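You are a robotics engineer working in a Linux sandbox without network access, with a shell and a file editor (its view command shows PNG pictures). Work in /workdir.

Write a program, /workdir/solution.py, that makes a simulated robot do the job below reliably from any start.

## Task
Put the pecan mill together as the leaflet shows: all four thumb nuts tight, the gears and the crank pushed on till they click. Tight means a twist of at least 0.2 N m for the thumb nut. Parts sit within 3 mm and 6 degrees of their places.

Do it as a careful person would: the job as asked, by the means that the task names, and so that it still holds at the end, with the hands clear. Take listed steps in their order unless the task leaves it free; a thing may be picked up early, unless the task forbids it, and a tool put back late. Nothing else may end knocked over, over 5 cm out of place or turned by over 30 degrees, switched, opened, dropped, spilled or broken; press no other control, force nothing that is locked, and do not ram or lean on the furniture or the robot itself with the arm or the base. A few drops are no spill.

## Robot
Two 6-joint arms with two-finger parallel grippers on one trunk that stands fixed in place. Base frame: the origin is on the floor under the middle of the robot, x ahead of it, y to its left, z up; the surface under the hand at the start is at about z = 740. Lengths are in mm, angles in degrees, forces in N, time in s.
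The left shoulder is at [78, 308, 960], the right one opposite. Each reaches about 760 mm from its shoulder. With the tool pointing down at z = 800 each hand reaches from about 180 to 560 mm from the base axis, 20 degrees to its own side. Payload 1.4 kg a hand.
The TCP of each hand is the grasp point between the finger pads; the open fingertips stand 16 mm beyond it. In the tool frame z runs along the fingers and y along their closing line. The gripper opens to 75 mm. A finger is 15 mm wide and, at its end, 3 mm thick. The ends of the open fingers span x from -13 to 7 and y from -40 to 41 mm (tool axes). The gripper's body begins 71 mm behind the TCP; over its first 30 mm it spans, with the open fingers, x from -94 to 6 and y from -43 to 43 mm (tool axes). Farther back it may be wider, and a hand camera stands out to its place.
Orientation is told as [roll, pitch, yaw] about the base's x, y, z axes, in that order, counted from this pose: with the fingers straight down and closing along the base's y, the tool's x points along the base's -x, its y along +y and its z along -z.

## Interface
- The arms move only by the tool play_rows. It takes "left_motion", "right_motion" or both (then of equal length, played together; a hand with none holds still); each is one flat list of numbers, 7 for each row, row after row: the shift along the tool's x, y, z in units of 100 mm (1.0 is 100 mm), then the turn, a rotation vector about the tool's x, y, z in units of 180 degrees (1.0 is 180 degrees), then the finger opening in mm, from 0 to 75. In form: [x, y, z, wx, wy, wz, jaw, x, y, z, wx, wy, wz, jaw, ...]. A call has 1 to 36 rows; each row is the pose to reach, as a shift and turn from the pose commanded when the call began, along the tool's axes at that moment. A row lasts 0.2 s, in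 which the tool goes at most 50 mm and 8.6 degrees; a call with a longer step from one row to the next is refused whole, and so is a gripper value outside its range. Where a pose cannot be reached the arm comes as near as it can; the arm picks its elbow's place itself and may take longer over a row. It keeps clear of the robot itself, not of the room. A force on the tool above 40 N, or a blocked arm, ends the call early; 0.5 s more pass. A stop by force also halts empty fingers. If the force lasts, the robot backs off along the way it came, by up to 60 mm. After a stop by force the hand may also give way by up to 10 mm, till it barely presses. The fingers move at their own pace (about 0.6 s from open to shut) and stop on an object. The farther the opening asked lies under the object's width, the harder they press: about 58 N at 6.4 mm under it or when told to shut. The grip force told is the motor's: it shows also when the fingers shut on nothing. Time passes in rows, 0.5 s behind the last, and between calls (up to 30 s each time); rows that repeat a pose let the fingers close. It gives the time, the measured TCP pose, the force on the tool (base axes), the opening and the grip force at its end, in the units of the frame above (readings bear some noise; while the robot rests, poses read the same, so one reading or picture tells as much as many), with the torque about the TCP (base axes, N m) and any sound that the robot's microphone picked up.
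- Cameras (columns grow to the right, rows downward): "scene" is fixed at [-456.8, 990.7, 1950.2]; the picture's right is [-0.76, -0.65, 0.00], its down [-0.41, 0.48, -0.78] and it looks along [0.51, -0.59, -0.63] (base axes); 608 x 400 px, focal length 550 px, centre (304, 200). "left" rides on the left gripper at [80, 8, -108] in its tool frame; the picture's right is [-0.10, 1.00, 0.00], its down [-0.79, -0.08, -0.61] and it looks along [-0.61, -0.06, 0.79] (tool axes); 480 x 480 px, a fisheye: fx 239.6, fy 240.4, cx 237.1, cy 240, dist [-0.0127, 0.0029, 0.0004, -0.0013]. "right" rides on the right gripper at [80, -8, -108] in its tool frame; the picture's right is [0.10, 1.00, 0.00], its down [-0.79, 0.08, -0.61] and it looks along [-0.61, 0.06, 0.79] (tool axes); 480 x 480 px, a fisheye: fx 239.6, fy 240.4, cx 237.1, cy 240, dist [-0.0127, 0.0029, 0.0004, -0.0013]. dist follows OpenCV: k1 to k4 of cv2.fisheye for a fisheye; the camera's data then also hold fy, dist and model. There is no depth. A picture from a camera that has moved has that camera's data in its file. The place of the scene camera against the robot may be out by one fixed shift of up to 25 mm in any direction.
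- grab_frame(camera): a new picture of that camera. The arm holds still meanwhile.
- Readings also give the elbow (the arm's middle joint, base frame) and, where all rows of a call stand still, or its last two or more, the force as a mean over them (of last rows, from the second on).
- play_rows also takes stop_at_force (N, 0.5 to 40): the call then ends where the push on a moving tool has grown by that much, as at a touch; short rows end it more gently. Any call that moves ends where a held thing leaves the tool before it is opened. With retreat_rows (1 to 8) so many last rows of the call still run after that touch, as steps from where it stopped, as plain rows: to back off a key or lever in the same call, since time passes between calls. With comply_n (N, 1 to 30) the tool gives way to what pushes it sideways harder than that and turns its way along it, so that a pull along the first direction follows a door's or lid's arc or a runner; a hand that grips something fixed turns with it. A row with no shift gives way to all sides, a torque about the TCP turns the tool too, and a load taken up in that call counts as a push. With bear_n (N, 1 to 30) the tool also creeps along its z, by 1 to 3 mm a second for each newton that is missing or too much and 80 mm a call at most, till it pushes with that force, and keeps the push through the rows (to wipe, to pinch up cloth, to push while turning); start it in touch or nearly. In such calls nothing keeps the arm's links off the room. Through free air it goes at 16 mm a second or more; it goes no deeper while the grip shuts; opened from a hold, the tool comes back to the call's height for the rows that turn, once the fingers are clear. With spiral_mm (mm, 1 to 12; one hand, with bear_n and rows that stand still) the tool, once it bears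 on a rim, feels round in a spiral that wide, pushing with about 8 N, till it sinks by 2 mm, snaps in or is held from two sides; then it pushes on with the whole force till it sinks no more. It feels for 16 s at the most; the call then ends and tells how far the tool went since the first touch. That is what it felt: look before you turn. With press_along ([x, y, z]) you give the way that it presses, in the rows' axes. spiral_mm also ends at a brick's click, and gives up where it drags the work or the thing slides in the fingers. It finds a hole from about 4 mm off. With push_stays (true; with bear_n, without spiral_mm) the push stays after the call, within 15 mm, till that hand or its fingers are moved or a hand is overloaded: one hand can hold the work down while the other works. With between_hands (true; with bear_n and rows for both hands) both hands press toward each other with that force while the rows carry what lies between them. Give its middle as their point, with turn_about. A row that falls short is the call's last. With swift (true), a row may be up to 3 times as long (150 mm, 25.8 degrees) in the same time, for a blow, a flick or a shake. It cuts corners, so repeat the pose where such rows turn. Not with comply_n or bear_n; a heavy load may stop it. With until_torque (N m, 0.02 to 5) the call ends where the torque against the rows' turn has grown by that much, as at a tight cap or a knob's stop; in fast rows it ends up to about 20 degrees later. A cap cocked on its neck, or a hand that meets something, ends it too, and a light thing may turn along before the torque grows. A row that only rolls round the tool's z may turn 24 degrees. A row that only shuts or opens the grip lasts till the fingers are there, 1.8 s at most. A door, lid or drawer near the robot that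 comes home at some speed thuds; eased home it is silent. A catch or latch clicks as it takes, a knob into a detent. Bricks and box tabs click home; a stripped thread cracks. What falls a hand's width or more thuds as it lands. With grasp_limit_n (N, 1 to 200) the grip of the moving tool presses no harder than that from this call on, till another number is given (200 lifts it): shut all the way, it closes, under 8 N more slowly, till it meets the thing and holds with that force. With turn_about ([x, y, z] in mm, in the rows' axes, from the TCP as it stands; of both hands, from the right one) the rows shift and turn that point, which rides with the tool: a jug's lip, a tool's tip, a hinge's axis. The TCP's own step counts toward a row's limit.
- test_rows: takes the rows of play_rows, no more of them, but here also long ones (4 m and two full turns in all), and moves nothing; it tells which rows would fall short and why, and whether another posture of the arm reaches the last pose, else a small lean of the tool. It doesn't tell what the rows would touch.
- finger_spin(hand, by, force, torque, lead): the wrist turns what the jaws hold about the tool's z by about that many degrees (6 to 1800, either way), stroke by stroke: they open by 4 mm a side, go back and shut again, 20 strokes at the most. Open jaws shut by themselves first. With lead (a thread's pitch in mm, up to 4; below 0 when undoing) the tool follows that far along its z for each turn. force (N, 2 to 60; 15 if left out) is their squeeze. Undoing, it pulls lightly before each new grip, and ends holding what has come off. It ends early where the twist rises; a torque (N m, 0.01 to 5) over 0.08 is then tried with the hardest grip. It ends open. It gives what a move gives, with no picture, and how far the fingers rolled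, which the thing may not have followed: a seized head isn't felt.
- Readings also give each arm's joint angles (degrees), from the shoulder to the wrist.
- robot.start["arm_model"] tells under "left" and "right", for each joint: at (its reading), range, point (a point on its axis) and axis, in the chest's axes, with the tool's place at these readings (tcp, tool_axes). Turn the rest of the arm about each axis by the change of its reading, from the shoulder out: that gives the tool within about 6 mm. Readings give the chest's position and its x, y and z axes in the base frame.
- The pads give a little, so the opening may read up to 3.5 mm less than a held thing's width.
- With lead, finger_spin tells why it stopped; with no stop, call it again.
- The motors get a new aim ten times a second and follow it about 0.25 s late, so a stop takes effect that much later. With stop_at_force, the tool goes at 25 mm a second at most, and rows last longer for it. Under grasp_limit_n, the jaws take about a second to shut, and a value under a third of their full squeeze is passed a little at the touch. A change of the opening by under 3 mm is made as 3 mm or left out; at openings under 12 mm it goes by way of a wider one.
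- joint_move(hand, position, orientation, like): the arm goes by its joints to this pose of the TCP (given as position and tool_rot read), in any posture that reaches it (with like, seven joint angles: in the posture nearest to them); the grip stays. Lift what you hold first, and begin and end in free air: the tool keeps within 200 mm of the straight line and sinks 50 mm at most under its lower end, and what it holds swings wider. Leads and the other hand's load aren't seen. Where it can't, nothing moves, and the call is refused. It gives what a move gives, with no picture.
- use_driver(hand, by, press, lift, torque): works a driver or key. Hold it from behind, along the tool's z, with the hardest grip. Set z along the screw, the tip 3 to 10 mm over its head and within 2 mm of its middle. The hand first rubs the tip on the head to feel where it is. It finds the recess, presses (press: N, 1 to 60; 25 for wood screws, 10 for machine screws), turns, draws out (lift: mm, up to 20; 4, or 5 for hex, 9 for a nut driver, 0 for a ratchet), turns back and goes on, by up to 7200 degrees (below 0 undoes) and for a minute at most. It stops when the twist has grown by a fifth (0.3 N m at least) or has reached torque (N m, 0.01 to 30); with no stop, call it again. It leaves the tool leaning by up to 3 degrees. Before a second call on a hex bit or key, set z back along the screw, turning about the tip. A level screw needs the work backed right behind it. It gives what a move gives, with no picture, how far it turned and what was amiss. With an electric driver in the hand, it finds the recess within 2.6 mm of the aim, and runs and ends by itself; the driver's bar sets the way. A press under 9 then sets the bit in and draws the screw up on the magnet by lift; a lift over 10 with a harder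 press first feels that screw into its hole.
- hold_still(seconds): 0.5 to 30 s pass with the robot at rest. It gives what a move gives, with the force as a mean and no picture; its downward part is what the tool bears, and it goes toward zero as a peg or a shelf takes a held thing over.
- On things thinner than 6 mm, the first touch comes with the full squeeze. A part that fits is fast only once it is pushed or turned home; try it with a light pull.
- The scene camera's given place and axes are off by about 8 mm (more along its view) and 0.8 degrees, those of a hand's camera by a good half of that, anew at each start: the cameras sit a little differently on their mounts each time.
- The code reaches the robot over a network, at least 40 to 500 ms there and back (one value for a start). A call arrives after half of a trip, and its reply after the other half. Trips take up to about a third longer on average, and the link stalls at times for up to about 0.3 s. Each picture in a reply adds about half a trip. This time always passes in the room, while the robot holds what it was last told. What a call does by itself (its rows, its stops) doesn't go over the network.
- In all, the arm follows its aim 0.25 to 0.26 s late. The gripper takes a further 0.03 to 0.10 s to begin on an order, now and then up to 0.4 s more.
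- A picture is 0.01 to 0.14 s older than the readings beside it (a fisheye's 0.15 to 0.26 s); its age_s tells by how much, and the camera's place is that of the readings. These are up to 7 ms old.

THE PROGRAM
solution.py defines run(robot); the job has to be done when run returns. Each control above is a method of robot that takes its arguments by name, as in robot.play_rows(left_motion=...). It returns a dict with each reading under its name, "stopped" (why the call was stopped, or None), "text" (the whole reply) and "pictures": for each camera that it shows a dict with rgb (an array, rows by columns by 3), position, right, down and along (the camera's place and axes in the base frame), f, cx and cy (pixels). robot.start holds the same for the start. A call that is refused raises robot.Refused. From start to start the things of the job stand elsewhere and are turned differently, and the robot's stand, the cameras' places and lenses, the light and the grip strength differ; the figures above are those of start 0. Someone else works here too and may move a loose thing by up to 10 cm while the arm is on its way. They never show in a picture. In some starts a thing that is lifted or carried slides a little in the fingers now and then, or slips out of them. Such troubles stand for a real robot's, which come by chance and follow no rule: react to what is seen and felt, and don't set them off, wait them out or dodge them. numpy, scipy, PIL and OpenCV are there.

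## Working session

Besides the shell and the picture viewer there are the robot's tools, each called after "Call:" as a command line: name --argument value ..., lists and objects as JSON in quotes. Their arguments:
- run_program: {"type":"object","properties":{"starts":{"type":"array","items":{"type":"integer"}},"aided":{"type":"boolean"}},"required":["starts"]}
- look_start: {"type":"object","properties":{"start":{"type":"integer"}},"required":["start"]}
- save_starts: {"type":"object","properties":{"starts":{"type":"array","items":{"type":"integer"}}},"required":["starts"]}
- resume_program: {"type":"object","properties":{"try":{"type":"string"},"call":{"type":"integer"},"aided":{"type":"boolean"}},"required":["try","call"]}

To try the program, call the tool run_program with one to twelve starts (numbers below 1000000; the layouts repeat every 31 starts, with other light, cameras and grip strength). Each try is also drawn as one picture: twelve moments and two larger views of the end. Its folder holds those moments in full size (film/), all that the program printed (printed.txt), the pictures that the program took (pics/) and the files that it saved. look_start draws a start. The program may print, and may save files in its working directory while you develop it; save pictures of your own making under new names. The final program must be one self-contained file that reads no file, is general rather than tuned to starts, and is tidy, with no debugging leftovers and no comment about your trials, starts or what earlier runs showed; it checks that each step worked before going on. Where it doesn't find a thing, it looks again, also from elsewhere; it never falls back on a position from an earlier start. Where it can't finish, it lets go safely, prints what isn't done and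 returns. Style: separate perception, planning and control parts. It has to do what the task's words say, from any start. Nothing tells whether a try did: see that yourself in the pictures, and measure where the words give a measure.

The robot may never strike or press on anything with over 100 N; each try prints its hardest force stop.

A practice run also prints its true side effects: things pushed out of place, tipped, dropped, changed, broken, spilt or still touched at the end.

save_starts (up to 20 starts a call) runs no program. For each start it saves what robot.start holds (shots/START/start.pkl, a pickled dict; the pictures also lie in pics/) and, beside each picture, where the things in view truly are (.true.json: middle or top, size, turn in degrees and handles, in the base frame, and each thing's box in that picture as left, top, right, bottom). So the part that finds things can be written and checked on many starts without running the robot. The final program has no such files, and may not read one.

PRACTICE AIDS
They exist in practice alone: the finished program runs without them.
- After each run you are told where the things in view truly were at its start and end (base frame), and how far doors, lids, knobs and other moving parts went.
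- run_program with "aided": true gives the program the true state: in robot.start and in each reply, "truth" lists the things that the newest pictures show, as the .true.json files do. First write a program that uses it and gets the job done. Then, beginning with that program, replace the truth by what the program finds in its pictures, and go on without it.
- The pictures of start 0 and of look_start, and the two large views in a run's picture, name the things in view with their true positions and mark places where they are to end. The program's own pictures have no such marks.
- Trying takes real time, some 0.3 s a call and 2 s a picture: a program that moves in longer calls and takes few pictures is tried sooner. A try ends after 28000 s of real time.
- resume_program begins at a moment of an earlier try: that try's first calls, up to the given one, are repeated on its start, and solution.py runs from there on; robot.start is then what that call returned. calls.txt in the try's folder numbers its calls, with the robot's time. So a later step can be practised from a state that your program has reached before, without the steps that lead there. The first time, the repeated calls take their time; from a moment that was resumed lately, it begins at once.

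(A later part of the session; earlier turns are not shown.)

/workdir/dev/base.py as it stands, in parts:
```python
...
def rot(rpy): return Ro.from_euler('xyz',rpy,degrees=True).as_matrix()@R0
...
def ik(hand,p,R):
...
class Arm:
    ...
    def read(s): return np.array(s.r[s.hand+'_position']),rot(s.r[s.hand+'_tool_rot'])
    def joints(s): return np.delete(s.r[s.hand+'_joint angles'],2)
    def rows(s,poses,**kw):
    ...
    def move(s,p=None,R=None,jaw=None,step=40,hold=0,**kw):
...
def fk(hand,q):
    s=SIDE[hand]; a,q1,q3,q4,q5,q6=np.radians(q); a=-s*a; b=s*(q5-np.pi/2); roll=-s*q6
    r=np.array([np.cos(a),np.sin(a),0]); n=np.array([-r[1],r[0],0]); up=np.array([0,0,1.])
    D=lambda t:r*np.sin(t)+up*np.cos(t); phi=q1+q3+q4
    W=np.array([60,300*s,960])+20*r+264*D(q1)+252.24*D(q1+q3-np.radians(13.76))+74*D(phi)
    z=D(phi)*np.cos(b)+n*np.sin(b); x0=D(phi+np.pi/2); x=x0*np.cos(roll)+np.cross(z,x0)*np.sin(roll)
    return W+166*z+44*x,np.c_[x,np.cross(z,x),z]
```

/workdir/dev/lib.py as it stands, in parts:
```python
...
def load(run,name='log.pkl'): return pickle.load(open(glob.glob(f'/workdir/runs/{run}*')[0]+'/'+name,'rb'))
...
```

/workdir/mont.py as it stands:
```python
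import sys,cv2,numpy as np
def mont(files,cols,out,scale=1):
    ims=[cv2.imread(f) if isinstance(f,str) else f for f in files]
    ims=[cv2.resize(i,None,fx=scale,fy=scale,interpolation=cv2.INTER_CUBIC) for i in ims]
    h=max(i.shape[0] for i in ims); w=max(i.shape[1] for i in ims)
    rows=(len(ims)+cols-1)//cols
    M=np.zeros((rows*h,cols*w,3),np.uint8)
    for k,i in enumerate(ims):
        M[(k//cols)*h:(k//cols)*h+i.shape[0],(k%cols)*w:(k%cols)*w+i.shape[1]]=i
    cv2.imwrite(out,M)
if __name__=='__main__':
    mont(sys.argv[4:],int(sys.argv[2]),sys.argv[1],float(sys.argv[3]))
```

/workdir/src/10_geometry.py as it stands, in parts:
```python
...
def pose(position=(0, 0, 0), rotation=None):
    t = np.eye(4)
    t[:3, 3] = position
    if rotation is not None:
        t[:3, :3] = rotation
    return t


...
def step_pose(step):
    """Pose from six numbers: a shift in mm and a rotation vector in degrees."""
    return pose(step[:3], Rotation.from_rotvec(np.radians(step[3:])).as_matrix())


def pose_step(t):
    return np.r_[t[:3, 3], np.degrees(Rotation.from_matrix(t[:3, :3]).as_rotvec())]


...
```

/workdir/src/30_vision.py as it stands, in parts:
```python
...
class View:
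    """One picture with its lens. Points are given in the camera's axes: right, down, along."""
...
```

View /workdir/v/a.png

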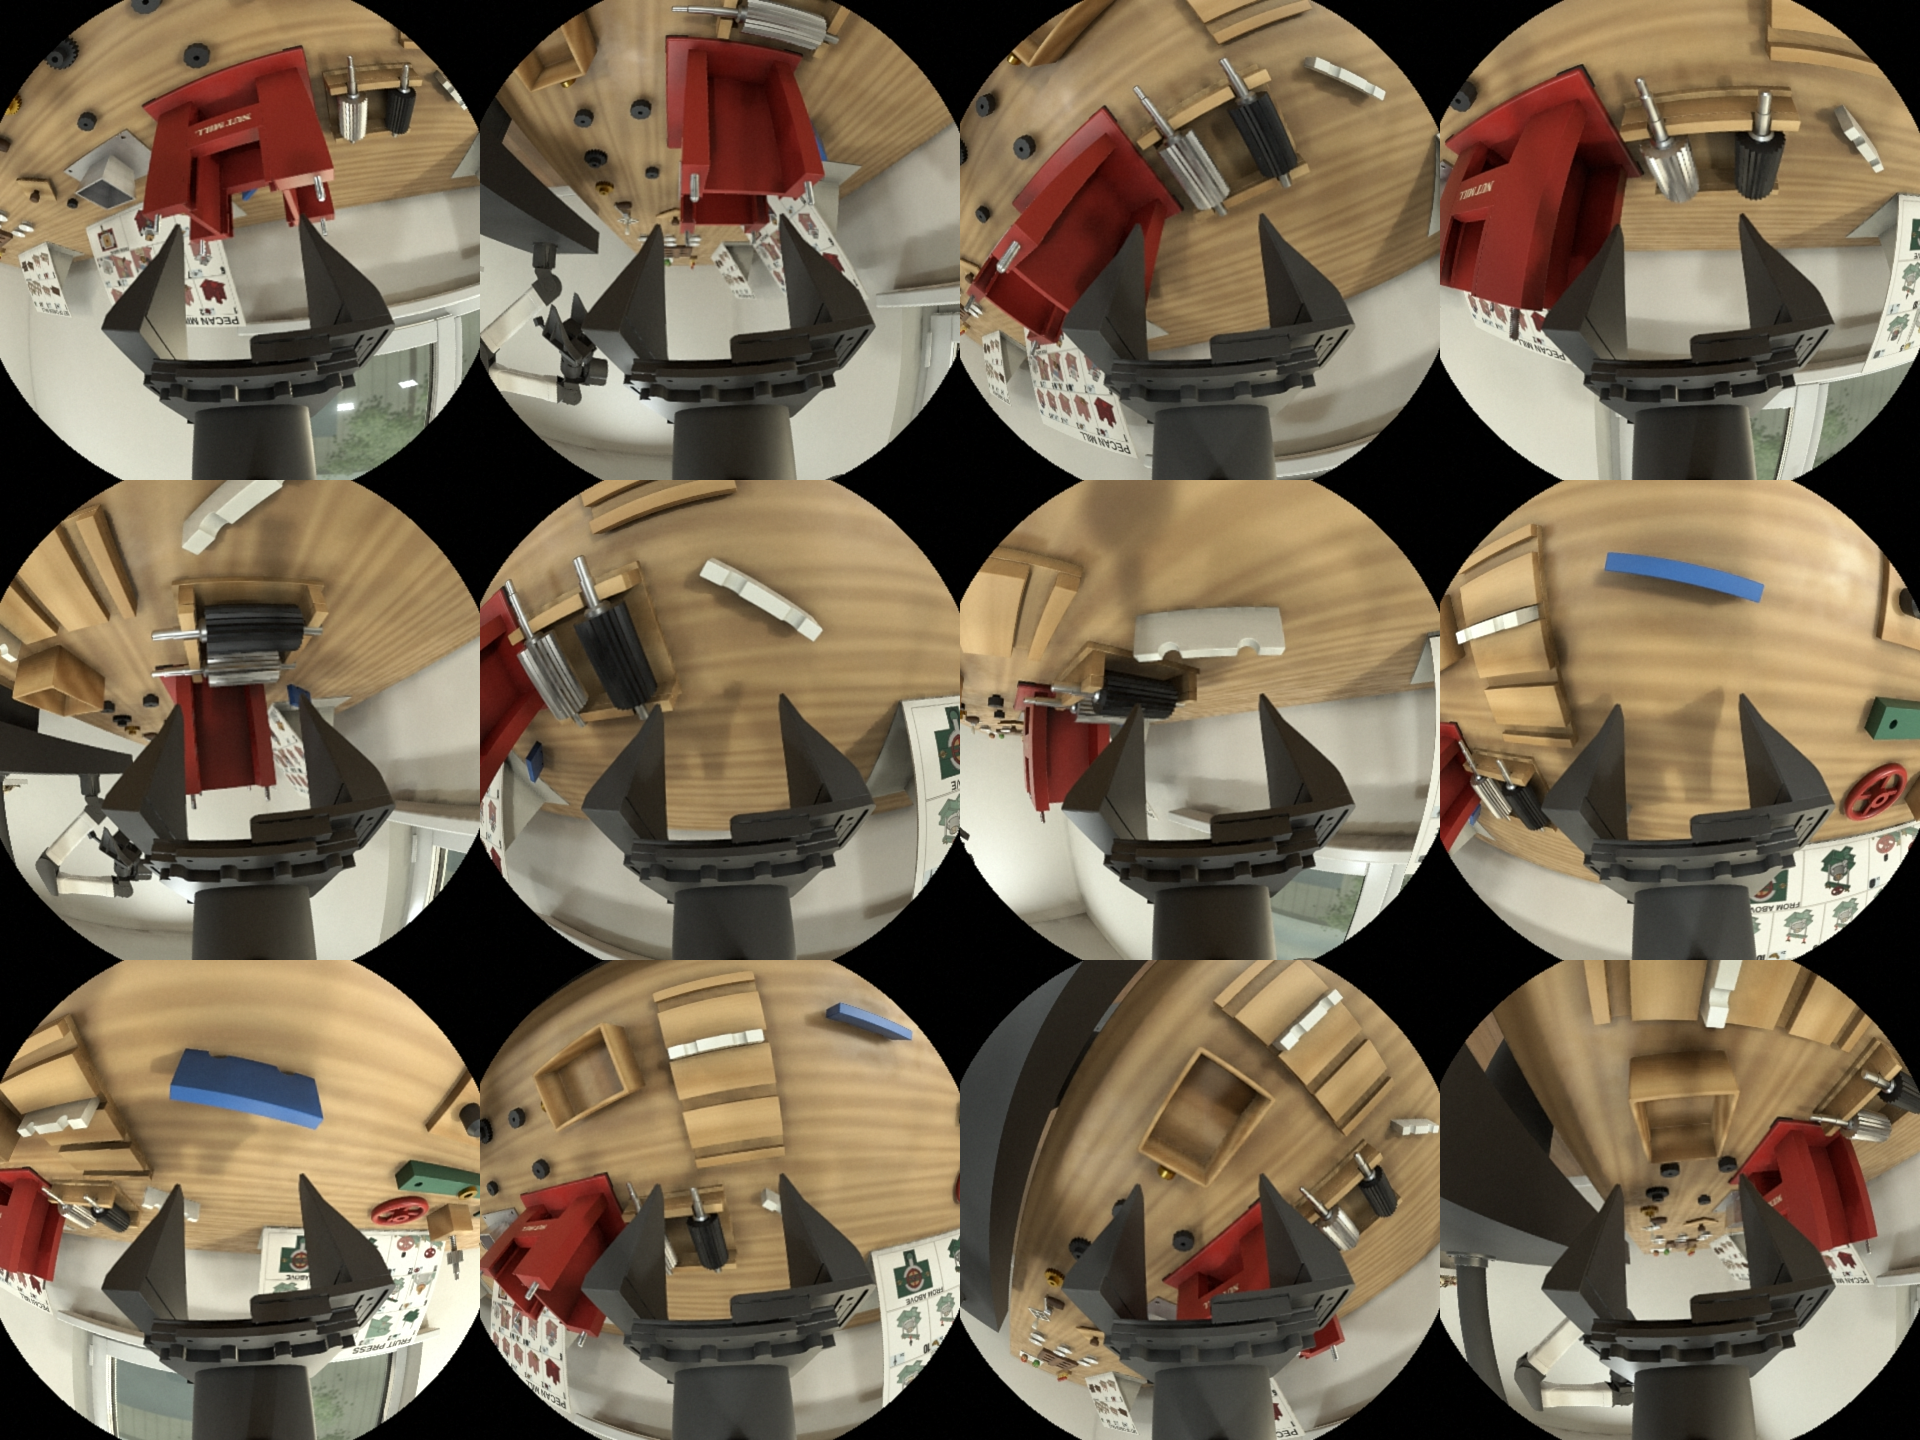

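```bash
cd /workdir && cat > dev/k3.py <<'E'
from lib import *
from base import rot,ik,fk
from scipy.optimize import least_squares
D=pickle.load(open('dev/k2.pkl','rb'))
def feats(h,q):
    # gravity lever arms
    a,q1,q3,q4,q5,q6=np.radians(q); phi=q1+q3+q4
    return np.array([np.sin(q1),np.sin(q1+q3-np.radians(13.76)),np.sin(phi)*np.sin(q5),np.cos(phi)*np.cos(q5)])
for r in D:
  for h in ('right','left'):
    L=[x for x in D[r] if x['hand']==h and x['tag']=='rand']
    Q=np.array([ik(h,x['T'][:3,3],x['T'][:3,:3]) for x in L]); QC=np.array([ik(h,*x['cmd']) for x in L])
    QT=np.array([ik(h,x['Tt'][:3,3],x['Tt'][:3,:3]) for x in L])
    print(r,h,'raw dq mean',(QT-Q).mean(0),'sd',(QT-Q).std(0),' q sd',Q.std(0))
    def model(p,q,qc,mode):
        f=feats(h,q); dq=p[:6].copy()
        if 'g' in mode: dq[1]+=p[18]*(f[0]*1.5+f[1]+.5*f[2]); dq[2]+=p[19]*(f[1]+.5*f[2]); dq[3]+=p[20]*f[2]; dq[4]+=p[21]*f[3]
        if 's' in mode: dq+=p[22:28]*(q-Q.mean(0))/100
        if 'b' in mode: dq+=p[28:34]*np.tanh((qc-q)/.3)
        T=pose(*fk(h,q+dq))
        if 'c' in mode: T=T@step_pose(p[6:12])
        return T
    for mode in ('','g','c','gc','gs','gcs','gb','gcsb'):
        def res(p,full=False):
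            E=[]
            for x,q,qc in zip(L,Q,QC):
                W=x['W']@step_pose(p[12:18]*[1,1,1,0,0,1]); Tt=W@inv(x['W'])@x['Tt']
                E.append(pose_step(inv(model(p,q,qc,mode))@Tt))
            E=np.array(E)
            if full: return E
            return np.r_[(E*[1,1,1,3,3,3]).ravel(),p*.03,p[12:18]]
        s=least_squares(res,np.zeros(34),loss='soft_l1'); E=res(s.x,True); p=s.x
        print(f'{mode:5s} rms',np.sqrt((E**2).mean(0)),'off',p[:6],*(['g',p[18:22]] if 'g' in mode else []),*(['c',p[6:12]] if 'c' in mode else []),*(['s',p[22:28]] if 's' in mode else []),*(['b',p[28:34]] if 'b' in mode else []))
E
python3 dev/k3.py
```

```text
008_start28 right raw dq mean [ 0.65 -1.43  1.93 -1.8   1.07 -0.13] sd [0.48 0.52 0.7  0.6  0.46 0.48]  q sd [15.77 16.23 22.99 16.93 20.75 47.82]
      rms [1.07 0.95 0.88 0.24 0.28 0.23] off [ 0.09 -0.    0.1  -1.31  0.54 -1.15]
g     rms [0.95 0.77 0.79 0.21 0.27 0.23] off [ 0.16 -0.44 -1.4  -1.22  0.58 -1.03] g [ 0.22  1.18  0.29 -0.25]
c     rms [0.81 0.77 0.92 0.19 0.27 0.23] off [ 0.2  -0.07  0.34 -1.39  0.31 -0.79] c [ 0.78 -0.61 -1.42  0.35  0.   -0.33]
gc    rms [0.86 0.67 0.84 0.18 0.24 0.22] off [ 0.24 -0.52 -0.82 -1.25  0.41 -0.69] g [ 0.23  0.87  0.25 -0.24] c [ 0.82 -0.45 -0.44  0.28 -0.07 -0.36]
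gs    rms [0.98 0.73 0.82 0.22 0.23 0.22] off [ 0.3  -2.6   0.65 -1.75  1.1  -0.94] g [1.34 0.08 0.81 3.58] s [ 0.51 -2.77 -0.5  -0.17 -5.57 -0.09]
gcs   rms [0.92 0.64 0.85 0.19 0.21 0.21] off [ 0.33 -2.49  0.96 -1.65  0.85 -0.65] g [ 1.35 -0.24  0.63  2.76] c [ 0.75 -0.42 -0.83  0.21 -0.06 -0.33] s [ 0.2  -2.75 -0.33 -0.21 -4.38 -0.13]
gb    rms [0.87 0.75 0.75 0.21 0.27 0.16] off [ 0.15 -0.33 -1.72 -1.19  0.6  -1.  ] g [ 0.19  1.38  0.26 -0.26] b [-0.06 -0.03 -0.06 -0.08 -0.05 -0.21]
gcsb  rms [0.74 0.49 0.81 0.18 0.21 0.17] off [ 0.35 -2.3   0.67 -1.65  0.75 -0.62] g [ 1.3  -0.08  0.59  1.98] c [ 1.06 -0.32 -1.35  0.22 -0.06 -0.37] s [ 0.47 -2.67 -0.28 -0.13 -3.08  0.05] b [-0.17 -0.01 -0.04 -0.04 -0.1  -0.24]
008_start28 left raw dq mean [-0.68  0.77 -0.46  1.27 -0.08  1.25] sd [0.24 0.52 0.97 0.73 0.28 0.25]  q sd [16.24 11.4  18.15 16.54 24.41 50.66]
      rms [1.38 1.15 0.91 0.19 0.15 0.14] off [-0.56  0.68 -0.36  1.19  0.07  1.82]
g     rms [1.19 0.99 0.86 0.18 0.14 0.15] off [-0.54  0.31 -2.93  1.39  0.09  1.86] g [ 0.22  2.08 -0.09 -0.2 ]
c     rms [1.11 0.95 0.96 0.15 0.16 0.14] off [-0.52  0.59 -0.15  1.13  0.    1.18] c [ 0.94 -0.61 -1.13 -0.22 -0.05 -0.73]
gc    rms [1.02 0.85 0.91 0.15 0.13 0.14] off [-0.52  0.39 -2.64  1.38  0.04  1.19] g [ 0.19  1.85 -0.06 -0.11] c [ 0.96 -0.59 -0.28 -0.18 -0.07 -0.74]
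gs    rms [1.2  0.98 0.82 0.18 0.13 0.13] off [-0.55  1.97 -4.48  1.6   0.11  1.84] g [-0.9   3.29 -0.36  0.02] s [ 0.06  2.83  0.19  0.23 -0.25 -0.06]
gcs   rms [1.03 0.83 0.86 0.15 0.13 0.14] off [-0.53  2.38 -4.56  1.66  0.01  1.14] g [-1.08  3.23 -0.4  -0.27] c [ 1.09 -0.53  0.04 -0.18 -0.08 -0.76] s [-0.25  3.14  0.2   0.08  0.14 -0.11]
gb    rms [1.13 0.91 0.79 0.18 0.14 0.15] off [-0.52  0.21 -3.24  1.42  0.09  1.87] g [ 0.35  2.25 -0.11 -0.23] b [-0.13 -0.06  0.02  0.02 -0.01 -0.05]
gcsb  rms [0.93 0.77 0.79 0.15 0.13 0.13] off [-0.51  1.82 -4.21  1.67  0.06  1.15] g [-0.68  2.91 -0.32  0.2 ] c [ 1.09 -0.51  0.13 -0.18 -0.09 -0.75] s [-0.04  2.61  0.29  0.02 -0.54 -0.07] b [-0.14 -0.08 -0.01  0.   -0.02 -0.04]
008_start34 right raw dq mean [ 1.07 -2.91  3.42 -3.27  1.31  1.99] sd [0.82 0.6  1.3  1.08 0.57 0.91]  q sd [15.72 16.3  23.26 17.02 20.74 47.77]
      rms [1.16 1.   1.01 0.19 0.25 0.15] off [ 0.08  0.31 -0.46 -2.81  0.92  1.43]
g     rms [0.87 0.82 0.83 0.19 0.25 0.14] off [ 0.09  0.22 -2.84 -2.66  1.01  1.55] g [ 0.14  1.79 -0.03  0.1 ]
c     rms [0.82 0.85 1.05 0.2  0.22 0.16] off [ 0.25  0.22 -0.16 -2.9   0.82  0.84] c [ 1.04  0.47 -2.19  0.1  -0.1   0.49]
gc    rms [0.72 0.69 0.91 0.17 0.21 0.14] off [ 0.27 -0.11 -1.81 -2.83  0.97  0.96] g [0.23 1.25 0.01 0.34] c [ 1.23  0.63 -2.11  0.   -0.05  0.48]
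gs    rms [0.82 0.76 0.84 0.2  0.21 0.16] off [ 0.18  0.27 -2.47 -2.71  1.44  1.55] g [-0.08  1.74  0.13  3.51] s [ 0.65  0.88  0.16  0.3  -4.74  0.25]
gcs   rms [0.71 0.66 0.9  0.18 0.2  0.14] off [ 0.3  -0.03 -1.83 -2.88  1.27  0.95] g [0.08 1.4  0.17 2.47] c [ 1.14  0.61 -1.65 -0.02 -0.06  0.49] s [ 0.35  0.52  0.04  0.25 -3.1   0.16]
gb    rms [0.83 0.85 0.84 0.17 0.23 0.15] off [ 0.13 -0.03 -2.5  -2.67  1.03  1.54] g [ 0.21  1.62 -0.01  0.26] b [ 0.09  0.01  0.05  0.04 -0.01  0.06]
gcsb  rms [0.68 0.64 0.91 0.18 0.2  0.14] off [ 0.31 -0.09 -1.77 -2.87  1.24  0.92] g [0.13 1.35 0.1  2.31] c [ 1.22  0.56 -1.81 -0.01 -0.07  0.51] s [ 0.45  0.42  0.01  0.21 -2.77  0.16] b [-0.05 -0.    0.03  0.02 -0.05 -0.02]
008_start34 left raw dq mean [-0.97  0.7  -0.12  1.06 -1.37 -2.84] sd [0.22 0.55 0.96 0.75 0.25 0.23]  q sd [16.22 11.36 18.1  16.52 24.35 50.69]
      rms [1.39 1.01 1.1  0.17 0.26 0.17] off [-0.88  0.61 -0.36  1.37 -1.27 -2.43]
g     rms [1.2  0.94 1.06 0.18 0.25 0.18] off [-0.87  0.25 -2.14  1.56 -1.27 -2.39] g [ 0.21  1.33  0.17 -0.12]
c     rms [1.25 0.91 1.06 0.18 0.22 0.16] off [-0.87  0.62 -0.25  1.34 -1.25 -1.5 ] c [ 1.37  0.64 -0.1   0.06 -0.15  1.02]
gc    rms [1.08 0.81 1.02 0.19 0.18 0.18] off [-0.86  0.21 -1.56  1.38 -1.22 -1.49] g [ 0.25  0.93  0.6  -0.28] c [ 1.38  0.61  1.04  0.12 -0.22  1.01]
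gs    rms [1.12 0.92 1.01 0.18 0.24 0.16] off [-0.88  2.53 -3.78  1.96 -1.04 -2.4 ] g [-1.27  2.29  0.12  1.95] s [-0.16  4.18  0.8   0.5  -3.04 -0.16]
gcs   rms [1.01 0.81 1.02 0.18 0.18 0.16] off [-0.87  3.28 -4.12  1.78 -1.09 -1.55] g [-1.7   2.67  0.28  0.95] c [ 1.51  0.75  1.66  0.09 -0.23  0.96] s [-0.36  4.98  0.55  0.27 -1.96 -0.19]
gb    rms [1.2  0.9  1.01 0.17 0.25 0.18] off [-0.87  0.14 -2.13  1.55 -1.27 -2.38] g [ 0.3   1.31  0.23 -0.12] b [-0.05 -0.02  0.06  0.02  0.02  0.04]
gcsb  rms [0.95 0.8  0.99 0.18 0.17 0.14] off [-0.86  2.79 -3.75  1.77 -1.08 -1.54] g [-1.35  2.32  0.4   1.01] c [ 1.64  0.78  1.78  0.09 -0.22  0.94] s [-0.19  4.39  0.57  0.16 -1.95 -0.23] b [-0.1  -0.04  0.01  0.01 -0.03  0.06]
```

```bash
cd /workdir && cat > /tmp/a.py <<'E'
import sys; sys.path.insert(0,'/workdir/dev')
from lib import *
from base import *
for r in ('008_start28','008_start34'):
    log,steps=load(r); q0=steps[18][1]
    for j in range(6):
        S=[s for s in steps if s[0]==f'j{j}']
        if r.endswith('28') and j==0: print('cmd',np.array([s[1][j]-q0[j] for s in S]))
        print(j,'  ',np.array([s[2][j]-q0[j] for s in S]))
    for h in ('right','left'):
        L=[l for l in log if l['hand']==h and l['tag']=='rand']
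        QC=np.array([ik(h,*l['cmd']) for l in L]); Q=np.array([ik(h,*l['read']) for l in L])
        d=np.diff(QC,axis=0); e=(Q-QC)[1:]
        for j in range(6):
            print(h,j,'up',np.sort(e[d[:,j]>2,j]),'\n        dn',np.sort(e[d[:,j]<-2,j]))
E
python3 /tmp/a.py
```

```text
cmd [ 0.3  0.6  0.9  1.2  1.5  2.   3.   2.7  2.4  2.1  1.8  1.5  1.2  0.9  0.6  0.  -1.  -3.   0. ]
0    [-0.07  0.28  0.61  0.94  1.13  1.73  2.7   2.6   2.45  2.39  2.07  1.9   1.57  1.27  0.96  0.54 -0.66 -2.47 -0.01]
1    [-0.26 -0.32  0.03  0.53  0.63  1.07  2.08  2.07  2.11  2.14  2.13  2.02  2.04  1.87  1.52  0.92  0.   -2.21 -0.91]
2    [ 0.03  0.03  0.82  0.81  1.22  1.49  2.3   2.3   2.19  2.26  2.12  2.23  1.45  1.39  1.49  0.73 -0.77 -2.51 -0.98]
3    [ 0.22  0.43  0.44  0.53  1.02  1.05  2.28  2.56  2.24  2.21  2.15  1.9   1.88  1.66  1.58  0.57 -0.28 -2.8  -0.78]
4    [ 0.07  0.29  0.31  0.97  0.93  1.52  2.41  2.42  2.41  2.35  2.04  2.    1.75  1.09  1.09  0.2  -0.64 -2.58 -0.51]
5    [-0.    0.03  0.5   0.46  0.99  1.52  2.44  2.48  2.44  2.08  2.16  2.16  1.83  1.63  1.38  0.47 -0.79 -2.43 -0.45]
right 0 up [-0.49 -0.43 -0.42 -0.39 -0.36 -0.36 -0.34 -0.28 -0.26 -0.25 -0.23 -0.21 -0.18 -0.12] 
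        dn [0.04 0.05 0.13 0.24 0.25 0.25 0.26 0.31 0.34 0.38 0.49]
right 1 up [-1.55 -1.38 -1.29 -1.11 -1.03 -0.92 -0.89 -0.81 -0.64 -0.6  -0.55 -0.47 -0.35] 
        dn [-0.66 -0.41 -0.34  0.14  0.17  0.22  0.27  0.57  0.65  0.82  0.83  0.83  1.    1.03]
right 2 up [-1.25 -0.79 -0.72 -0.65 -0.57 -0.56 -0.5  -0.24 -0.21 -0.09  0.6   0.7   0.73  0.97  1.81] 
        dn [0.33 0.41 0.58 0.74 0.77 0.93 0.96 1.   1.13 1.31 1.56 2.16 2.31]
right 3 up [-1.59 -1.26 -0.96 -0.86 -0.83 -0.78 -0.76 -0.72 -0.69 -0.68 -0.41 -0.34 -0.21] 
        dn [-0.82 -0.8  -0.77 -0.75 -0.65 -0.37 -0.05  0.07  0.07  0.27  0.41  0.45  0.59  0.7   1.6 ]
right 4 up [-0.84 -0.81 -0.72 -0.66 -0.61 -0.6  -0.58 -0.55 -0.53 -0.5  -0.46 -0.46 -0.45 -0.41 -0.3   0.19] 
        dn [-0.01  0.3   0.42  0.46  0.55  0.58  0.59  0.59  0.61  0.71  0.82]
right 5 up [-0.83 -0.67 -0.67 -0.64 -0.62 -0.61 -0.57 -0.52 -0.48 -0.47 -0.44 -0.43 -0.43 -0.25 -0.2 ] 
        dn [0.14 0.25 0.28 0.32 0.39 0.49 0.51 0.54 0.55 0.57 0.59 0.65 0.67 0.85]
left 0 up [-0.65 -0.45 -0.44 -0.36 -0.35 -0.33 -0.26 -0.25 -0.23 -0.23 -0.18 -0.18 -0.16 -0.16 -0.16] 
        dn [0.1  0.14 0.16 0.17 0.17 0.18 0.18 0.19 0.2  0.25 0.33 0.44]
left 1 up [-1.32 -1.1  -1.07 -1.   -0.93 -0.89 -0.82 -0.79 -0.74 -0.55 -0.53 -0.46 -0.38 -0.21] 
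        dn [-0.57 -0.51  0.24  0.57  0.58  0.58  0.61  0.64  0.68  0.71  0.77  0.84  1.16]
left 2 up [-1.18 -1.15 -0.74 -0.61 -0.58 -0.43 -0.36 -0.32 -0.3  -0.28 -0.26 -0.25 -0.2   0.64] 
        dn [0.04 0.06 0.07 0.47 0.51 0.54 0.76 0.82 0.91 0.97 1.04 1.07 1.28 1.3 ]
left 3 up [-0.98 -0.95 -0.95 -0.86 -0.86 -0.85 -0.69 -0.6  -0.35 -0.29 -0.1   0.01  0.06] 
        dn [-0.76 -0.55 -0.46 -0.21  0.08  0.17  0.24  0.39  0.41  0.49  0.59  0.63  0.82  1.41]
left 4 up [-0.63 -0.6  -0.57 -0.52 -0.51 -0.45 -0.45 -0.44 -0.43 -0.39 -0.39 -0.39 -0.39 -0.36 -0.33 -0.28] 
        dn [0.17 0.27 0.3  0.33 0.46 0.48 0.65 0.7  0.7  0.7  0.8 ]
left 5 up [-0.53 -0.49 -0.47 -0.45 -0.37 -0.34 -0.31 -0.26 -0.23 -0.22 -0.17 -0.16  0.41] 
        dn [0.16 0.34 0.41 0.41 0.48 0.5  0.56 0.59 0.59 0.6  0.61 0.69 0.7  0.74]
0    [-0.17  0.23  0.6   0.97  1.32  1.77  3.    2.94  2.82  2.55  2.12  1.85  1.54  1.13  0.84  0.24 -0.75 -2.58  0.03]
1    [-0.23  0.07  0.16  0.85  1.06  1.44  2.38  2.38  2.48  2.42  2.43  2.42  2.24  1.59  1.6   1.07 -0.3  -2.44 -0.84]
2    [ 0.44  0.46  0.57  0.85  0.94  1.37  3.11  3.12  3.    2.97  2.56  2.39  1.56  1.18  0.91  0.38 -0.43 -2.82 -0.34]
3    [ 0.18  0.13  0.82  0.81  1.49  1.59  2.6   2.7   2.71  2.48  2.35  2.38  1.69  1.54  1.55  0.42 -0.09 -2.36 -0.53]
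4    [ 0.04  0.23  0.2   0.64  0.78  1.41  2.31  2.35  2.33  2.34  2.18  1.82  1.83  1.46  0.58  0.46 -0.62 -2.49 -0.25]
5    [ 0.18  0.14  0.31  0.46  1.02  1.46  2.56  2.59  2.56  2.29  2.25  1.91  1.61  1.61  1.    0.08 -0.73 -2.67 -0.74]
right 0 up [-0.87 -0.56 -0.48 -0.47 -0.45 -0.42 -0.42 -0.4  -0.34 -0.3  -0.19 -0.16 -0.07  0.27] 
        dn [0.07 0.15 0.16 0.17 0.18 0.18 0.24 0.28 0.31 0.44 0.52]
right 1 up [-1.22 -1.06 -1.03 -0.9  -0.9  -0.74 -0.61 -0.58 -0.56 -0.52 -0.47 -0.45  0.15] 
        dn [-0.88 -0.8  -0.63 -0.4   0.09  0.45  0.48  0.58  0.65  0.69  0.8   0.86  1.05  1.11]
right 2 up [-1.08 -0.93 -0.77 -0.75 -0.65 -0.42 -0.42 -0.37 -0.35 -0.27 -0.12  0.36  1.01  1.41  1.49] 
        dn [-0.37 -0.32 -0.2   0.43  0.54  0.55  0.64  0.71  1.24  1.35  1.51  1.57  1.59]
right 3 up [-1.36 -1.08 -0.95 -0.81 -0.7  -0.57 -0.45 -0.4  -0.35 -0.34 -0.13 -0.09  0.38] 
        dn [-1.17 -1.17 -0.91 -0.44 -0.13 -0.11 -0.05  0.03  0.04  0.1   0.1   0.37  0.63  1.56  1.79]
right 4 up [-1.2  -0.92 -0.79 -0.72 -0.67 -0.67 -0.67 -0.66 -0.6  -0.6  -0.53 -0.52 -0.29 -0.29 -0.16  0.44] 
        dn [0.31 0.32 0.35 0.41 0.43 0.43 0.49 0.49 0.61 0.68 0.75]
right 5 up [-0.76 -0.69 -0.6  -0.59 -0.55 -0.55 -0.49 -0.48 -0.47 -0.46 -0.4  -0.35 -0.26 -0.15 -0.04] 
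        dn [0.31 0.35 0.42 0.45 0.46 0.46 0.47 0.57 0.65 0.71 0.74 0.78 0.93 1.18]
left 0 up [-0.64 -0.46 -0.44 -0.43 -0.41 -0.4  -0.35 -0.31 -0.27 -0.22 -0.17 -0.16 -0.13 -0.12 -0.09] 
        dn [0.03 0.14 0.23 0.23 0.28 0.39 0.4  0.41 0.44 0.45 0.47 0.48]
left 1 up [-1.28 -1.21 -1.19 -1.16 -1.08 -1.02 -0.99 -0.93 -0.91 -0.76 -0.55 -0.42 -0.15 -0.11] 
        dn [-0.8  -0.68  0.03  0.08  0.39  0.49  0.5   0.51  0.6   0.66  0.91  1.07  1.37]
left 2 up [-1.04 -1.   -0.96 -0.55 -0.55 -0.53 -0.47 -0.42 -0.24 -0.23 -0.01  0.    0.46  1.11] 
        dn [-0.32 -0.31 -0.05  0.46  0.72  0.74  1.08  1.24  1.29  1.39  1.5   1.67  1.72  1.81]
left 3 up [-1.15 -1.13 -1.11 -0.93 -0.79 -0.79 -0.76 -0.62 -0.38 -0.35 -0.3   0.07  0.36] 
        dn [-1.04 -0.95 -0.53 -0.26 -0.19  0.37  0.37  0.37  0.42  0.53  0.8   0.81  0.95  1.  ]
left 4 up [-0.96 -0.69 -0.6  -0.59 -0.54 -0.51 -0.48 -0.48 -0.45 -0.42 -0.39 -0.38 -0.36 -0.36 -0.3  -0.26] 
        dn [0.4  0.42 0.44 0.51 0.58 0.61 0.7  0.72 0.74 0.88 0.98]
left 5 up [-0.65 -0.63 -0.52 -0.46 -0.44 -0.38 -0.36 -0.26 -0.26 -0.25 -0.23 -0.21  0.35] 
        dn [0.13 0.27 0.28 0.28 0.36 0.38 0.52 0.54 0.58 0.61 0.61 0.64 0.65 0.71]
```

```bash
cd /workdir && cat > /tmp/a.py <<'E'
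import sys; sys.path.insert(0,'/workdir/dev')
from lib import *
from base import *
for r in ('008_start28','008_start34'):
    log,steps=load(r)
    for h in ('right','left'):
        L=[l for l in log if l['hand']==h]
        A=[];B=[];C=[]
        c0=inv(pose(*L[0]['read']))@View(L[0]['pic']).told
        for l in L:
            T=pose(*l['read']); F=pose(*fk(h,l['q'])); c=View(l['pic']).told
            A.append(pose_step(inv(T)@F)); B.append(pose_step(inv(T)@c@inv(c0))); C.append(pose_step(inv(F)@c@inv(c0)))
        for n,a in (('read-fk',A),('read-cam',B),('fk-cam',C)): print(r,h,n,np.mean(a,0),np.std(a,0))
print({k:v for k,v in L[3]['pic'].items() if k!='rgb'}, L[3]['q'], L[3]['read'])
print(np.array([s[3] for s in steps[19:57]]))
E
python3 /tmp/a.py
```

```text
008_start28 right read-fk [ 0.04  0.05 -0.3  -0.    0.    0.  ] [0.24 0.25 0.21 0.05 0.06 0.05]
008_start28 right read-cam [ 0.69 -0.19 -0.01  0.05 -0.01  0.01] [0.49 0.45 0.28 0.07 0.05 0.07]
008_start28 right fk-cam [ 0.65 -0.23  0.28  0.05 -0.01  0.01] [0.43 0.48 0.33 0.07 0.07 0.08]
008_start28 left read-fk [-0.08 -0.04 -0.37  0.   -0.01  0.  ] [0.25 0.25 0.24 0.04 0.05 0.06]
008_start28 left read-cam [-0.54 -0.93 -0.24  0.01  0.05  0.09] [0.55 0.71 0.39 0.06 0.07 0.09]
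008_start28 left fk-cam [-0.45 -0.89  0.12  0.01  0.07  0.09] [0.53 0.72 0.41 0.06 0.09 0.09]
008_start34 right read-fk [-0.05 -0.04 -0.26  0.    0.01 -0.  ] [0.26 0.25 0.22 0.05 0.06 0.05]
008_start34 right read-cam [-0.16 -0.36  0.29  0.04 -0.04 -0.06] [0.69 0.61 0.33 0.07 0.12 0.08]
008_start34 right fk-cam [-0.12 -0.32  0.55  0.04 -0.04 -0.06] [0.69 0.64 0.36 0.08 0.11 0.08]
008_start34 left read-fk [-0.04  0.06 -0.36  0.01 -0.03  0.01] [0.25 0.29 0.24 0.04 0.05 0.04]
008_start34 left read-cam [-0.05  0.61  0.68  0.01 -0.01  0.07] [0.82 0.94 0.55 0.07 0.08 0.1 ]
008_start34 left fk-cam [-0.02  0.55  1.03  0.    0.02  0.06] [0.77 0.96 0.59 0.08 0.08 0.11]
{'position': array([ 215.2,  173.7, 1076.7]), 'right': array([ 0.36,  0.88, -0.29]), 'down': array([ 0.74, -0.08,  0.67]), 'along': array([ 0.56, -0.46, -0.69]), 'f': 239.6, 'cx': 237.1, 'cy': 240.0, 'fy': 240.4, 'dist': array([-0.01,  0.  ,  0.  , -0.  ]), 'model': 'fisheye', 'age_s': 0.161} [28.2  5.6 99.4 66.3 73.9 13.7] (array([289.2, 113.2, 982.3]), array([[-0.96,  0.27, -0.01],
       [ 0.26,  0.91, -0.31],
       [-0.08, -0.3 , -0.95]]))
[[ 1.2 -0.1 -0.2]
 [-1.1 -1.5 -0.6]
 [-0.2  1.2  0.4]
 [-0.8 -1.4 -0.2]
 [ 0.6  0.4 -0.6]
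 [-1.5 -1.4 -0.6]
 [-1.7 -0.6 -0.5]
 [ 1.6  2.   1.3]
 [-0.6 -0.2  0.1]
 [ 0.2  0.  -0.5]
 [-0.1  0.5 -0.4]
 [-0.3 -0.9 -0.1]
 [ 0.1  0.2 -1.2]
 [-0.7  0.7  0.7]
 [ 0.7  0.7 -0.3]
 [-0.5 -0.2 -1.1]
 [-0.1  0.5 -1.2]
 [ 1.4  0.9  0.3]
 [-1.8 -0.9 -1.1]
 [ 1.   1.1  0.5]
 [ 0.1  1.3 -0.7]
 [-0.8 -0.3 -0.2]
 [-0.1 -0.1  0.6]
 [ 0.1 -0.1  1.1]
 [ 0.6 -0.9  1.5]
 [ 0.6  0.8  0.9]
 [-0.3 -0.3  0. ]
 [-0.7 -1.7 -1.7]
 [-1.4 -0.2 -0.9]
 [-0.8 -0.7 -0.7]
 [-1.  -1.1  0.2]
 [-0.7 -1.5 -0.7]
 [ 0.   0.1 -0.3]
 [ 0.5  0.5  0.7]
 [-1.5 -2.7 -0.5]
 [-1.7 -1.  -1.1]
 [-2.1 -1.8 -0.8]
 [-0.4 -1.1  0.4]]
```

```bash
cd /workdir && python3 - <<'E'
import re
s=open('dev/k3.py').read()
s=s.replace("    Q=np.array([ik","""    LL=[l for l in load(r)[0] if l['hand']==h]; c0=np.mean([pose_step(inv(pose(*l['read']))@View(l['pic']).told) for l in LL],0); print(c0)
    for x,l in zip(L,[l for l in LL if l['tag']=='rand']): x['T']=View(l['pic']).told@inv(step_pose(c0))
    Q=np.array([ik""",1).replace("('','g','c','gc','gs','gcs','gb','gcsb')","('','gc','gcb','gcsb')")
open('dev/k3.py','w').write(s)
E
python3 dev/k3.py
```

```text
[  79.85   -8.43 -107.38  -30.64  -27.77   81.09]
008_start28 right raw dq mean [ 0.72 -1.44  1.93 -1.77  1.11 -0.07] sd [0.46 0.56 0.81 0.67 0.47 0.49]  q sd [15.83 16.28 23.08 16.99 20.74 47.87]
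      rms [1.15 1.02 0.83 0.24 0.29 0.27] off [ 0.14 -0.06 -0.02 -1.06  0.52 -1.2 ]
gc    rms [0.89 0.72 0.87 0.19 0.24 0.26] off [ 0.34 -0.73 -0.57 -1.12  0.45 -0.84] g [ 0.29  0.64  0.5  -0.25] c [ 0.84 -0.81  0.33  0.24 -0.14 -0.22]
gcb   rms [0.7  0.6  0.81 0.19 0.24 0.22] off [ 0.38 -0.55 -0.87 -1.18  0.45 -0.79] g [ 0.26  0.82  0.45 -0.21] c [ 1.17 -0.71 -0.58  0.24 -0.12 -0.25] b [-0.18 -0.05 -0.08 -0.06 -0.07 -0.25]
gcsb  rms [0.74 0.6  0.8  0.19 0.22 0.21] off [ 0.45 -2.46  0.8  -1.55  0.76 -0.77] g [ 1.42 -0.29  0.76  1.84] c [ 1.04 -0.72 -1.14  0.21 -0.13 -0.21] s [ 0.   -2.93 -0.24 -0.13 -3.05 -0.02] b [-0.17 -0.03 -0.07 -0.04 -0.07 -0.24]
[  80.06    6.98 -108.37  -28.45  -31.34   91.81]
008_start28 left raw dq mean [-0.77  0.86 -0.58  1.3  -0.16  1.17] sd [0.3  0.52 0.99 0.78 0.31 0.28]  q sd [16.26 11.35 18.05 16.51 24.43 50.64]
      rms [1.55 1.43 1.04 0.2  0.15 0.14] off [-0.65  0.7  -0.38  1.16  0.01  1.77]
gc    rms [1.08 0.97 0.97 0.16 0.13 0.14] off [-0.61  0.17 -2.62  1.27 -0.03  1.39] g [ 0.28  1.97 -0.08 -0.1 ] c [ 1.31 -1.06 -0.68 -0.2  -0.04 -0.55]
gcb   rms [1.01 0.77 0.9  0.16 0.13 0.11] off [-0.62  0.18 -2.94  1.32 -0.03  1.39] g [ 0.35  2.15 -0.15 -0.13] c [ 1.43 -1.12 -0.91 -0.2  -0.05 -0.53] b [-0.19 -0.07 -0.04 -0.03 -0.01 -0.07]
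gcsb  rms [0.98 0.75 0.86 0.16 0.14 0.11] off [-0.64  1.94 -4.49  1.56  0.04  1.37] g [-0.69  3.15 -0.4   0.59] c [ 1.51 -1.08 -0.71 -0.21 -0.08 -0.53] s [-0.42  2.59  0.27  0.05 -1.24 -0.12] b [-0.17 -0.07 -0.04 -0.02 -0.01 -0.05]
[  79.3    -7.48 -107.08  -30.58  -27.73   81.12]
008_start34 right raw dq mean [ 1.06 -3.04  3.6  -3.35  1.32  1.99] sd [0.76 0.59 1.35 1.13 0.52 0.87]  q sd [15.78 16.34 23.36 17.1  20.79 47.85]
      rms [0.98 0.87 0.98 0.19 0.25 0.16] off [ 0.03  0.23 -0.33 -2.83  0.84  1.34]
gc    rms [0.77 0.67 0.91 0.17 0.23 0.15] off [ 0.19 -0.42 -1.63 -2.74  0.95  0.99] g [0.33 1.16 0.03 0.27] c [ 0.75  0.73 -1.01 -0.01 -0.06  0.42]
gcb   rms [0.72 0.56 0.89 0.18 0.22 0.14] off [ 0.17 -0.17 -1.99 -2.69  0.91  0.99] g [ 0.25  1.36 -0.08  0.19] c [ 0.89  0.82 -1.43 -0.   -0.06  0.38] b [-0.09  0.02 -0.03 -0.05  0.   -0.04]
gcsb  rms [0.72 0.57 0.9  0.19 0.22 0.13] off [ 0.29 -1.54 -0.95 -2.98  1.05  1.04] g [0.92 0.96 0.07 0.8 ] c [ 0.82  0.86 -1.82 -0.06 -0.08  0.36] s [ 0.36 -1.81 -0.57 -0.34 -0.81  0.06] b [-0.11  0.05 -0.02 -0.02 -0.   -0.05]
[  79.16    7.4  -107.55  -28.41  -31.38   91.77]
008_start34 left raw dq mean [-1.02  0.51  0.17  0.93 -1.36 -2.89] sd [0.2  0.51 0.91 0.78 0.24 0.2 ]  q sd [16.26 11.43 18.18 16.58 24.37 50.73]
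      rms [1.2  0.87 0.98 0.18 0.27 0.16] off [-0.95  0.31  0.11  1.17 -1.28 -2.45]
gc    rms [1.14 0.74 0.9  0.18 0.18 0.16] off [-0.97 -0.02 -1.67  1.32 -1.18 -1.39] g [ 0.26  1.24  0.47 -0.25] c [ 0.53  0.38  1.65  0.14 -0.19  1.08]
gcb   rms [1.   0.66 0.85 0.17 0.18 0.12] off [-0.94 -0.04 -1.8   1.39 -1.17 -1.39] g [ 0.33  1.23  0.51 -0.28] c [ 0.56  0.46  1.64  0.13 -0.21  1.04] b [-0.18 -0.05 -0.01 -0.01  0.01 -0.02]
gcsb  rms [0.97 0.65 0.87 0.17 0.17 0.11] off [-0.94  1.33 -3.04  1.65 -1.09 -1.4 ] g [-0.55  2.09  0.19  0.46] c [ 0.64  0.49  1.8   0.13 -0.21  1.04] s [-0.13  2.09  0.09 -0.15 -1.16 -0.13] b [-0.17 -0.05 -0.01 -0.    0.01 -0.01]
```

```bash
cd /workdir && cat > dev/e4.py <<'E'
def run(robot):
    np.set_printoptions(precision=2,suppress=True,linewidth=200)
    b=Arm(robot,'left'); b.move([250,480,1000],rot([0,0,30]))
    h='right'; a=Arm(robot,h)
    p,R=np.array([380,-100,960.]),rot([0,-15,30]); a.move(p,R); q0=ik(h,p,R)
    def creep(n,tag):
        print(tag,a.r['time'],a.joints()-ik(h,a.p,a.R),a.read()[0]-a.p,a.r[h+'_force'])
        for k in range(n):
            a.r=robot.hold_still(seconds=0.5); print('   ',a.r['time'],a.joints()-ik(h,a.p,a.R),a.read()[0]-a.p,a.r[h+'_force'],a.r.get(h+'_mean force'))
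    creep(5,'first')
    rng=np.random.default_rng(0)
    def qrows(qs): a.rows([(*fk(h,q),75) for q in qs])
    for k in range(3):
        d=rng.choice([-1,1],6)*3
        qrows([q0+d*.5,q0+d]); qrows([q0+d*s for s in(.7,.4,.2,.1,0)]); creep(3,f'approach {d}')
    for amps in ([1.6,-1.2,.9,-.6,.3,0],[1.5,-1.35,1.2,-1.05,.9,-.75,.6,-.45,.3,0],[1.3,1.3,-1.1,-1.1,.9,.9,-.7,-.7,.5,.5,-.3,-.3,0]):
      for k in range(5):
        d=rng.choice([-1,1],6)*3; w=np.array([.45,1,1,1,.8,.8])
        qrows([q0+d*.5,q0+d]); qrows([q0+d*.5]+[q0+w*s for s in amps]); creep(1,f'dither {len(amps)}')
    # slow descent in steps
    for k in range(12):
        a.move(a.p-[0,0,2]); creep(0,'down')
    for k in range(12):
        a.move(a.p+[0,1,0]); creep(0,'y')
    print(a.r['text'])
E
cat dev/base.py dev/e4.py > solution.py
```

```text
(no output)
```

Call:
run_program --starts '[28]'

```text
start 28: the program crashed; ended at 30 s after 24 calls; force stops 0; side effects: none; picture: runs/009_start28/film.png
truly, at the start (base frame, mm): mill frame middle [454.0, 3.0, 824.0], turned -91.0 degrees; catch box middle [273.0, 127.0, 762.0], turned 6.0 degrees; white bearing middle [465.0, 313.0, 752.0], turned -129.0 degrees; blue bearing middle [269.0, 410.0, 757.0], turned 76.0 degrees; white bearing middle [280.0, 265.0, 758.0], turned -90.0 degrees; blue bearing middle [607.0, -29.0, 757.0], turned 135.0 degrees; black roller middle [471.0, 215.0, 769.0], turned -90.0 degrees; silver roller middle [463.0, 147.0, 769.0], turned -90.0 degrees; hopper middle [455.0, -232.0, 770.0], turned -91.0 degrees; finger guard middle [237.0, -489.0, 762.0], turned 124.0 degrees; hopper lid middle [390.0, -427.0, 758.0], turned 43.0 degrees; black gear middle [254.0, -117.0, 750.0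], turned 52.0 degrees; brass gear middle [236.0, -236.0, 750.0], turned 139.0 degrees; crank middle [263.0, -364.0, 751.0], turned 158.0 degrees; thumb nut middle [352.0, 1.0, 748.0], turned 179.0 degrees; thumb nut middle [271.0, -6.0, 748.0], turned -37.0 degrees
truly, at the end (base frame, mm): mill frame middle [454.0, 3.0, 824.0], turned -91.0 degrees; catch box middle [273.0, 127.0, 762.0], turned 6.0 degrees; white bearing middle [465.0, 313.0, 752.0], turned -129.0 degrees; blue bearing middle [269.0, 410.0, 757.0], turned 76.0 degrees; white bearing middle [280.0, 265.0, 758.0], turned -90.0 degrees; blue bearing middle [607.0, -29.0, 757.0], turned 135.0 degrees; black roller middle [471.0, 215.0, 769.0], turned -90.0 degrees; silver roller middle [463.0, 147.0, 769.0], turned -90.0 degrees; hopper middle [455.0, -232.0, 770.0], turned -91.0 degrees; finger guard middle [237.0, -489.0, 762.0], turned 124.0 degrees; hopper lid middle [390.0, -427.0, 758.0], turned 43.0 degrees; black gear middle [254.0, -117.0, 750.0], turned 52.0 degrees; brass gear middle [236.0, -236.0, 750.0], turned 139.0 degrees; crank middle [263.0, -364.0, 751.0], turned 158.0 degrees; thumb nut middle [352.0, 1.0, 748.0], turned 179.0 degrees; thumb nut middle [271.0, -6.0, 748.0], turned -37.0 degrees
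.2] [-1.34, -0.95, -0.53]
    9.2 [-0.01 -0.92  0.78  0.53 -0.12  0.66] [-4.7 -2.2  1.6] [-1.0, -0.9, -0.3] [-1.37, -0.63, -0.42]
    10.3 [-0.01 -0.92  0.78  0.53 -0.12  0.66] [-4.6 -2.2  1.7] [-1.0, -0.5, -0.8] [-1.34, -0.84, -0.35]
approach [ 3  3  3 -3 -3 -3] 13.1 [ 0.19  0.78  0.48 -0.37 -0.42 -0.54] [-1.6  1.7 -7.1] [-0.4, -0.6, -1.6]
    14.2 [ 0.19  0.78  0.48 -0.37 -0.42 -0.64] [-1.5  1.7 -7. ] [0.2, -0.6, -1.3] [-0.22, 0.11, -0.43]
    15.4 [ 0.19  0.78  0.48 -0.37 -0.42 -0.54] [-1.4  1.7 -6.9] [0.2, -0.3, 0.5] [-0.33, -0.16, -0.62]
    16.5 [ 0.19  0.78  0.38 -0.37 -0.42 -0.54] [-1.3  1.7 -6.8] [-0.7, -0.5, -1.1] [-0.39, 0.11, -0.67]
approach [-3 -3 -3  3  3  3] 19.3 [-0.21 -0.62 -0.32  0.33  0.58  0.46] [ 1.3 -2.1  4.8] [0.4, 0.0, 1.0]
    20.4 [-0.21 -0.52 -0.32  0.33  0.58  0.46] [ 1.2 -2.2  4.5] [-0.4, -0.2, 1.3] [0.2, 0.17, 0.6]
    21.6 [-0.21 -0.52 -0.32  0.33  0.58  0.46] [ 1.2 -2.1  4.4] [-1.1, -0.5, 0.5] [0.04, -0.17, 0.36]
    22.8 [-0.21 -0.52 -0.32  0.33  0.58  0.46] [ 1.1 -2.1  4.4] [0.0, -0.7, -0.4] [-0.14, -0.31, 0.33]
approach [3 3 3 3 3 3] 25.6 [0.09 0.88 0.38 0.73 0.18 0.06] [-3.7 -2.3 -7.5] [-0.7, 0.0, -1.3]
    26.8 [0.09 0.88 0.28 0.73 0.18 0.06] [-3.6 -2.3 -7.4] [1.1, 0.5, -1.4] [-0.07, 0.08, -0.56]
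    28.0 [0.09 0.88 0.28 0.73 0.18 0.06] [-3.6 -2.2 -7.3] [-0.8, -0.2, -0.7] [-0.34, 0.13, -1.07]
    29.1 [0.09 0.88 0.28 0.73 0.18 0.06] [-3.5 -2.2 -7.2] [0.5, 0.1, -0.4] [-0.23, 0.02, -0.58]
Traceback (most recent call last):
  File "solution.py", line 85, in run
    qrows([q0+d*.5,q0+d]); qrows([q0+d*.5]+[q0+w*s for s in amps]); creep(1,f'dither {len(amps)}')
                           ~~~~~^^^^^^^^^^^^^^^^^^^^^^^^^^^^^^^^^^
  File "solution.py", line 78, in qrows
    def qrows(qs): a.rows([(*fk(h,q),75) for q in qs])
                   ~~~~~~^^^^^^^^^^^^^^^^^^^^^^^^^^^^^
  File "solution.py", line 35, in rows
    s.r=s.robot.play_rows(**{s.hand+'_motion':[float(x) for x in flat]},**kw)
        ~~~~~~~~~~~~~~~~~^^^^^^^^^^^^^^^^^^^^^^^^^^^^^^^^^^^^^^^^^^^^^^^^^^^^
Refused: row 3 steps farther than a row can; nothing moved
```

```bash
cd /workdir && python3 - <<'E'
s=open('dev/e4.py').read()
s=s.replace("qrows([q0+d*.5]+[q0+w*s for s in amps]); creep(1,f'dither {len(amps)}')","qrows([q0+d*.5,q0]+[q0+w*s for s in amps]); creep(0,f'dither {len(amps)}')")
s=s.replace("def qrows(qs): a.rows([(*fk(h,q),75) for q in qs])","def qrows(qs): a.rows([(*fk(h,q),75) for q in qs],swift=False)")
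s=s.replace("w=np.array([.45,1,1,1,.8,.8])","w=np.array([.45,1,-1,1,.8,.8])").replace("creep(5,","creep(1,").replace("creep(3,","creep(0,").replace("for k in range(3):","for k in range(8):")
open('dev/e4.py','w').write(s)
E
cat dev/base.py dev/e4.py > solution.py
```

```text
(no output)
```

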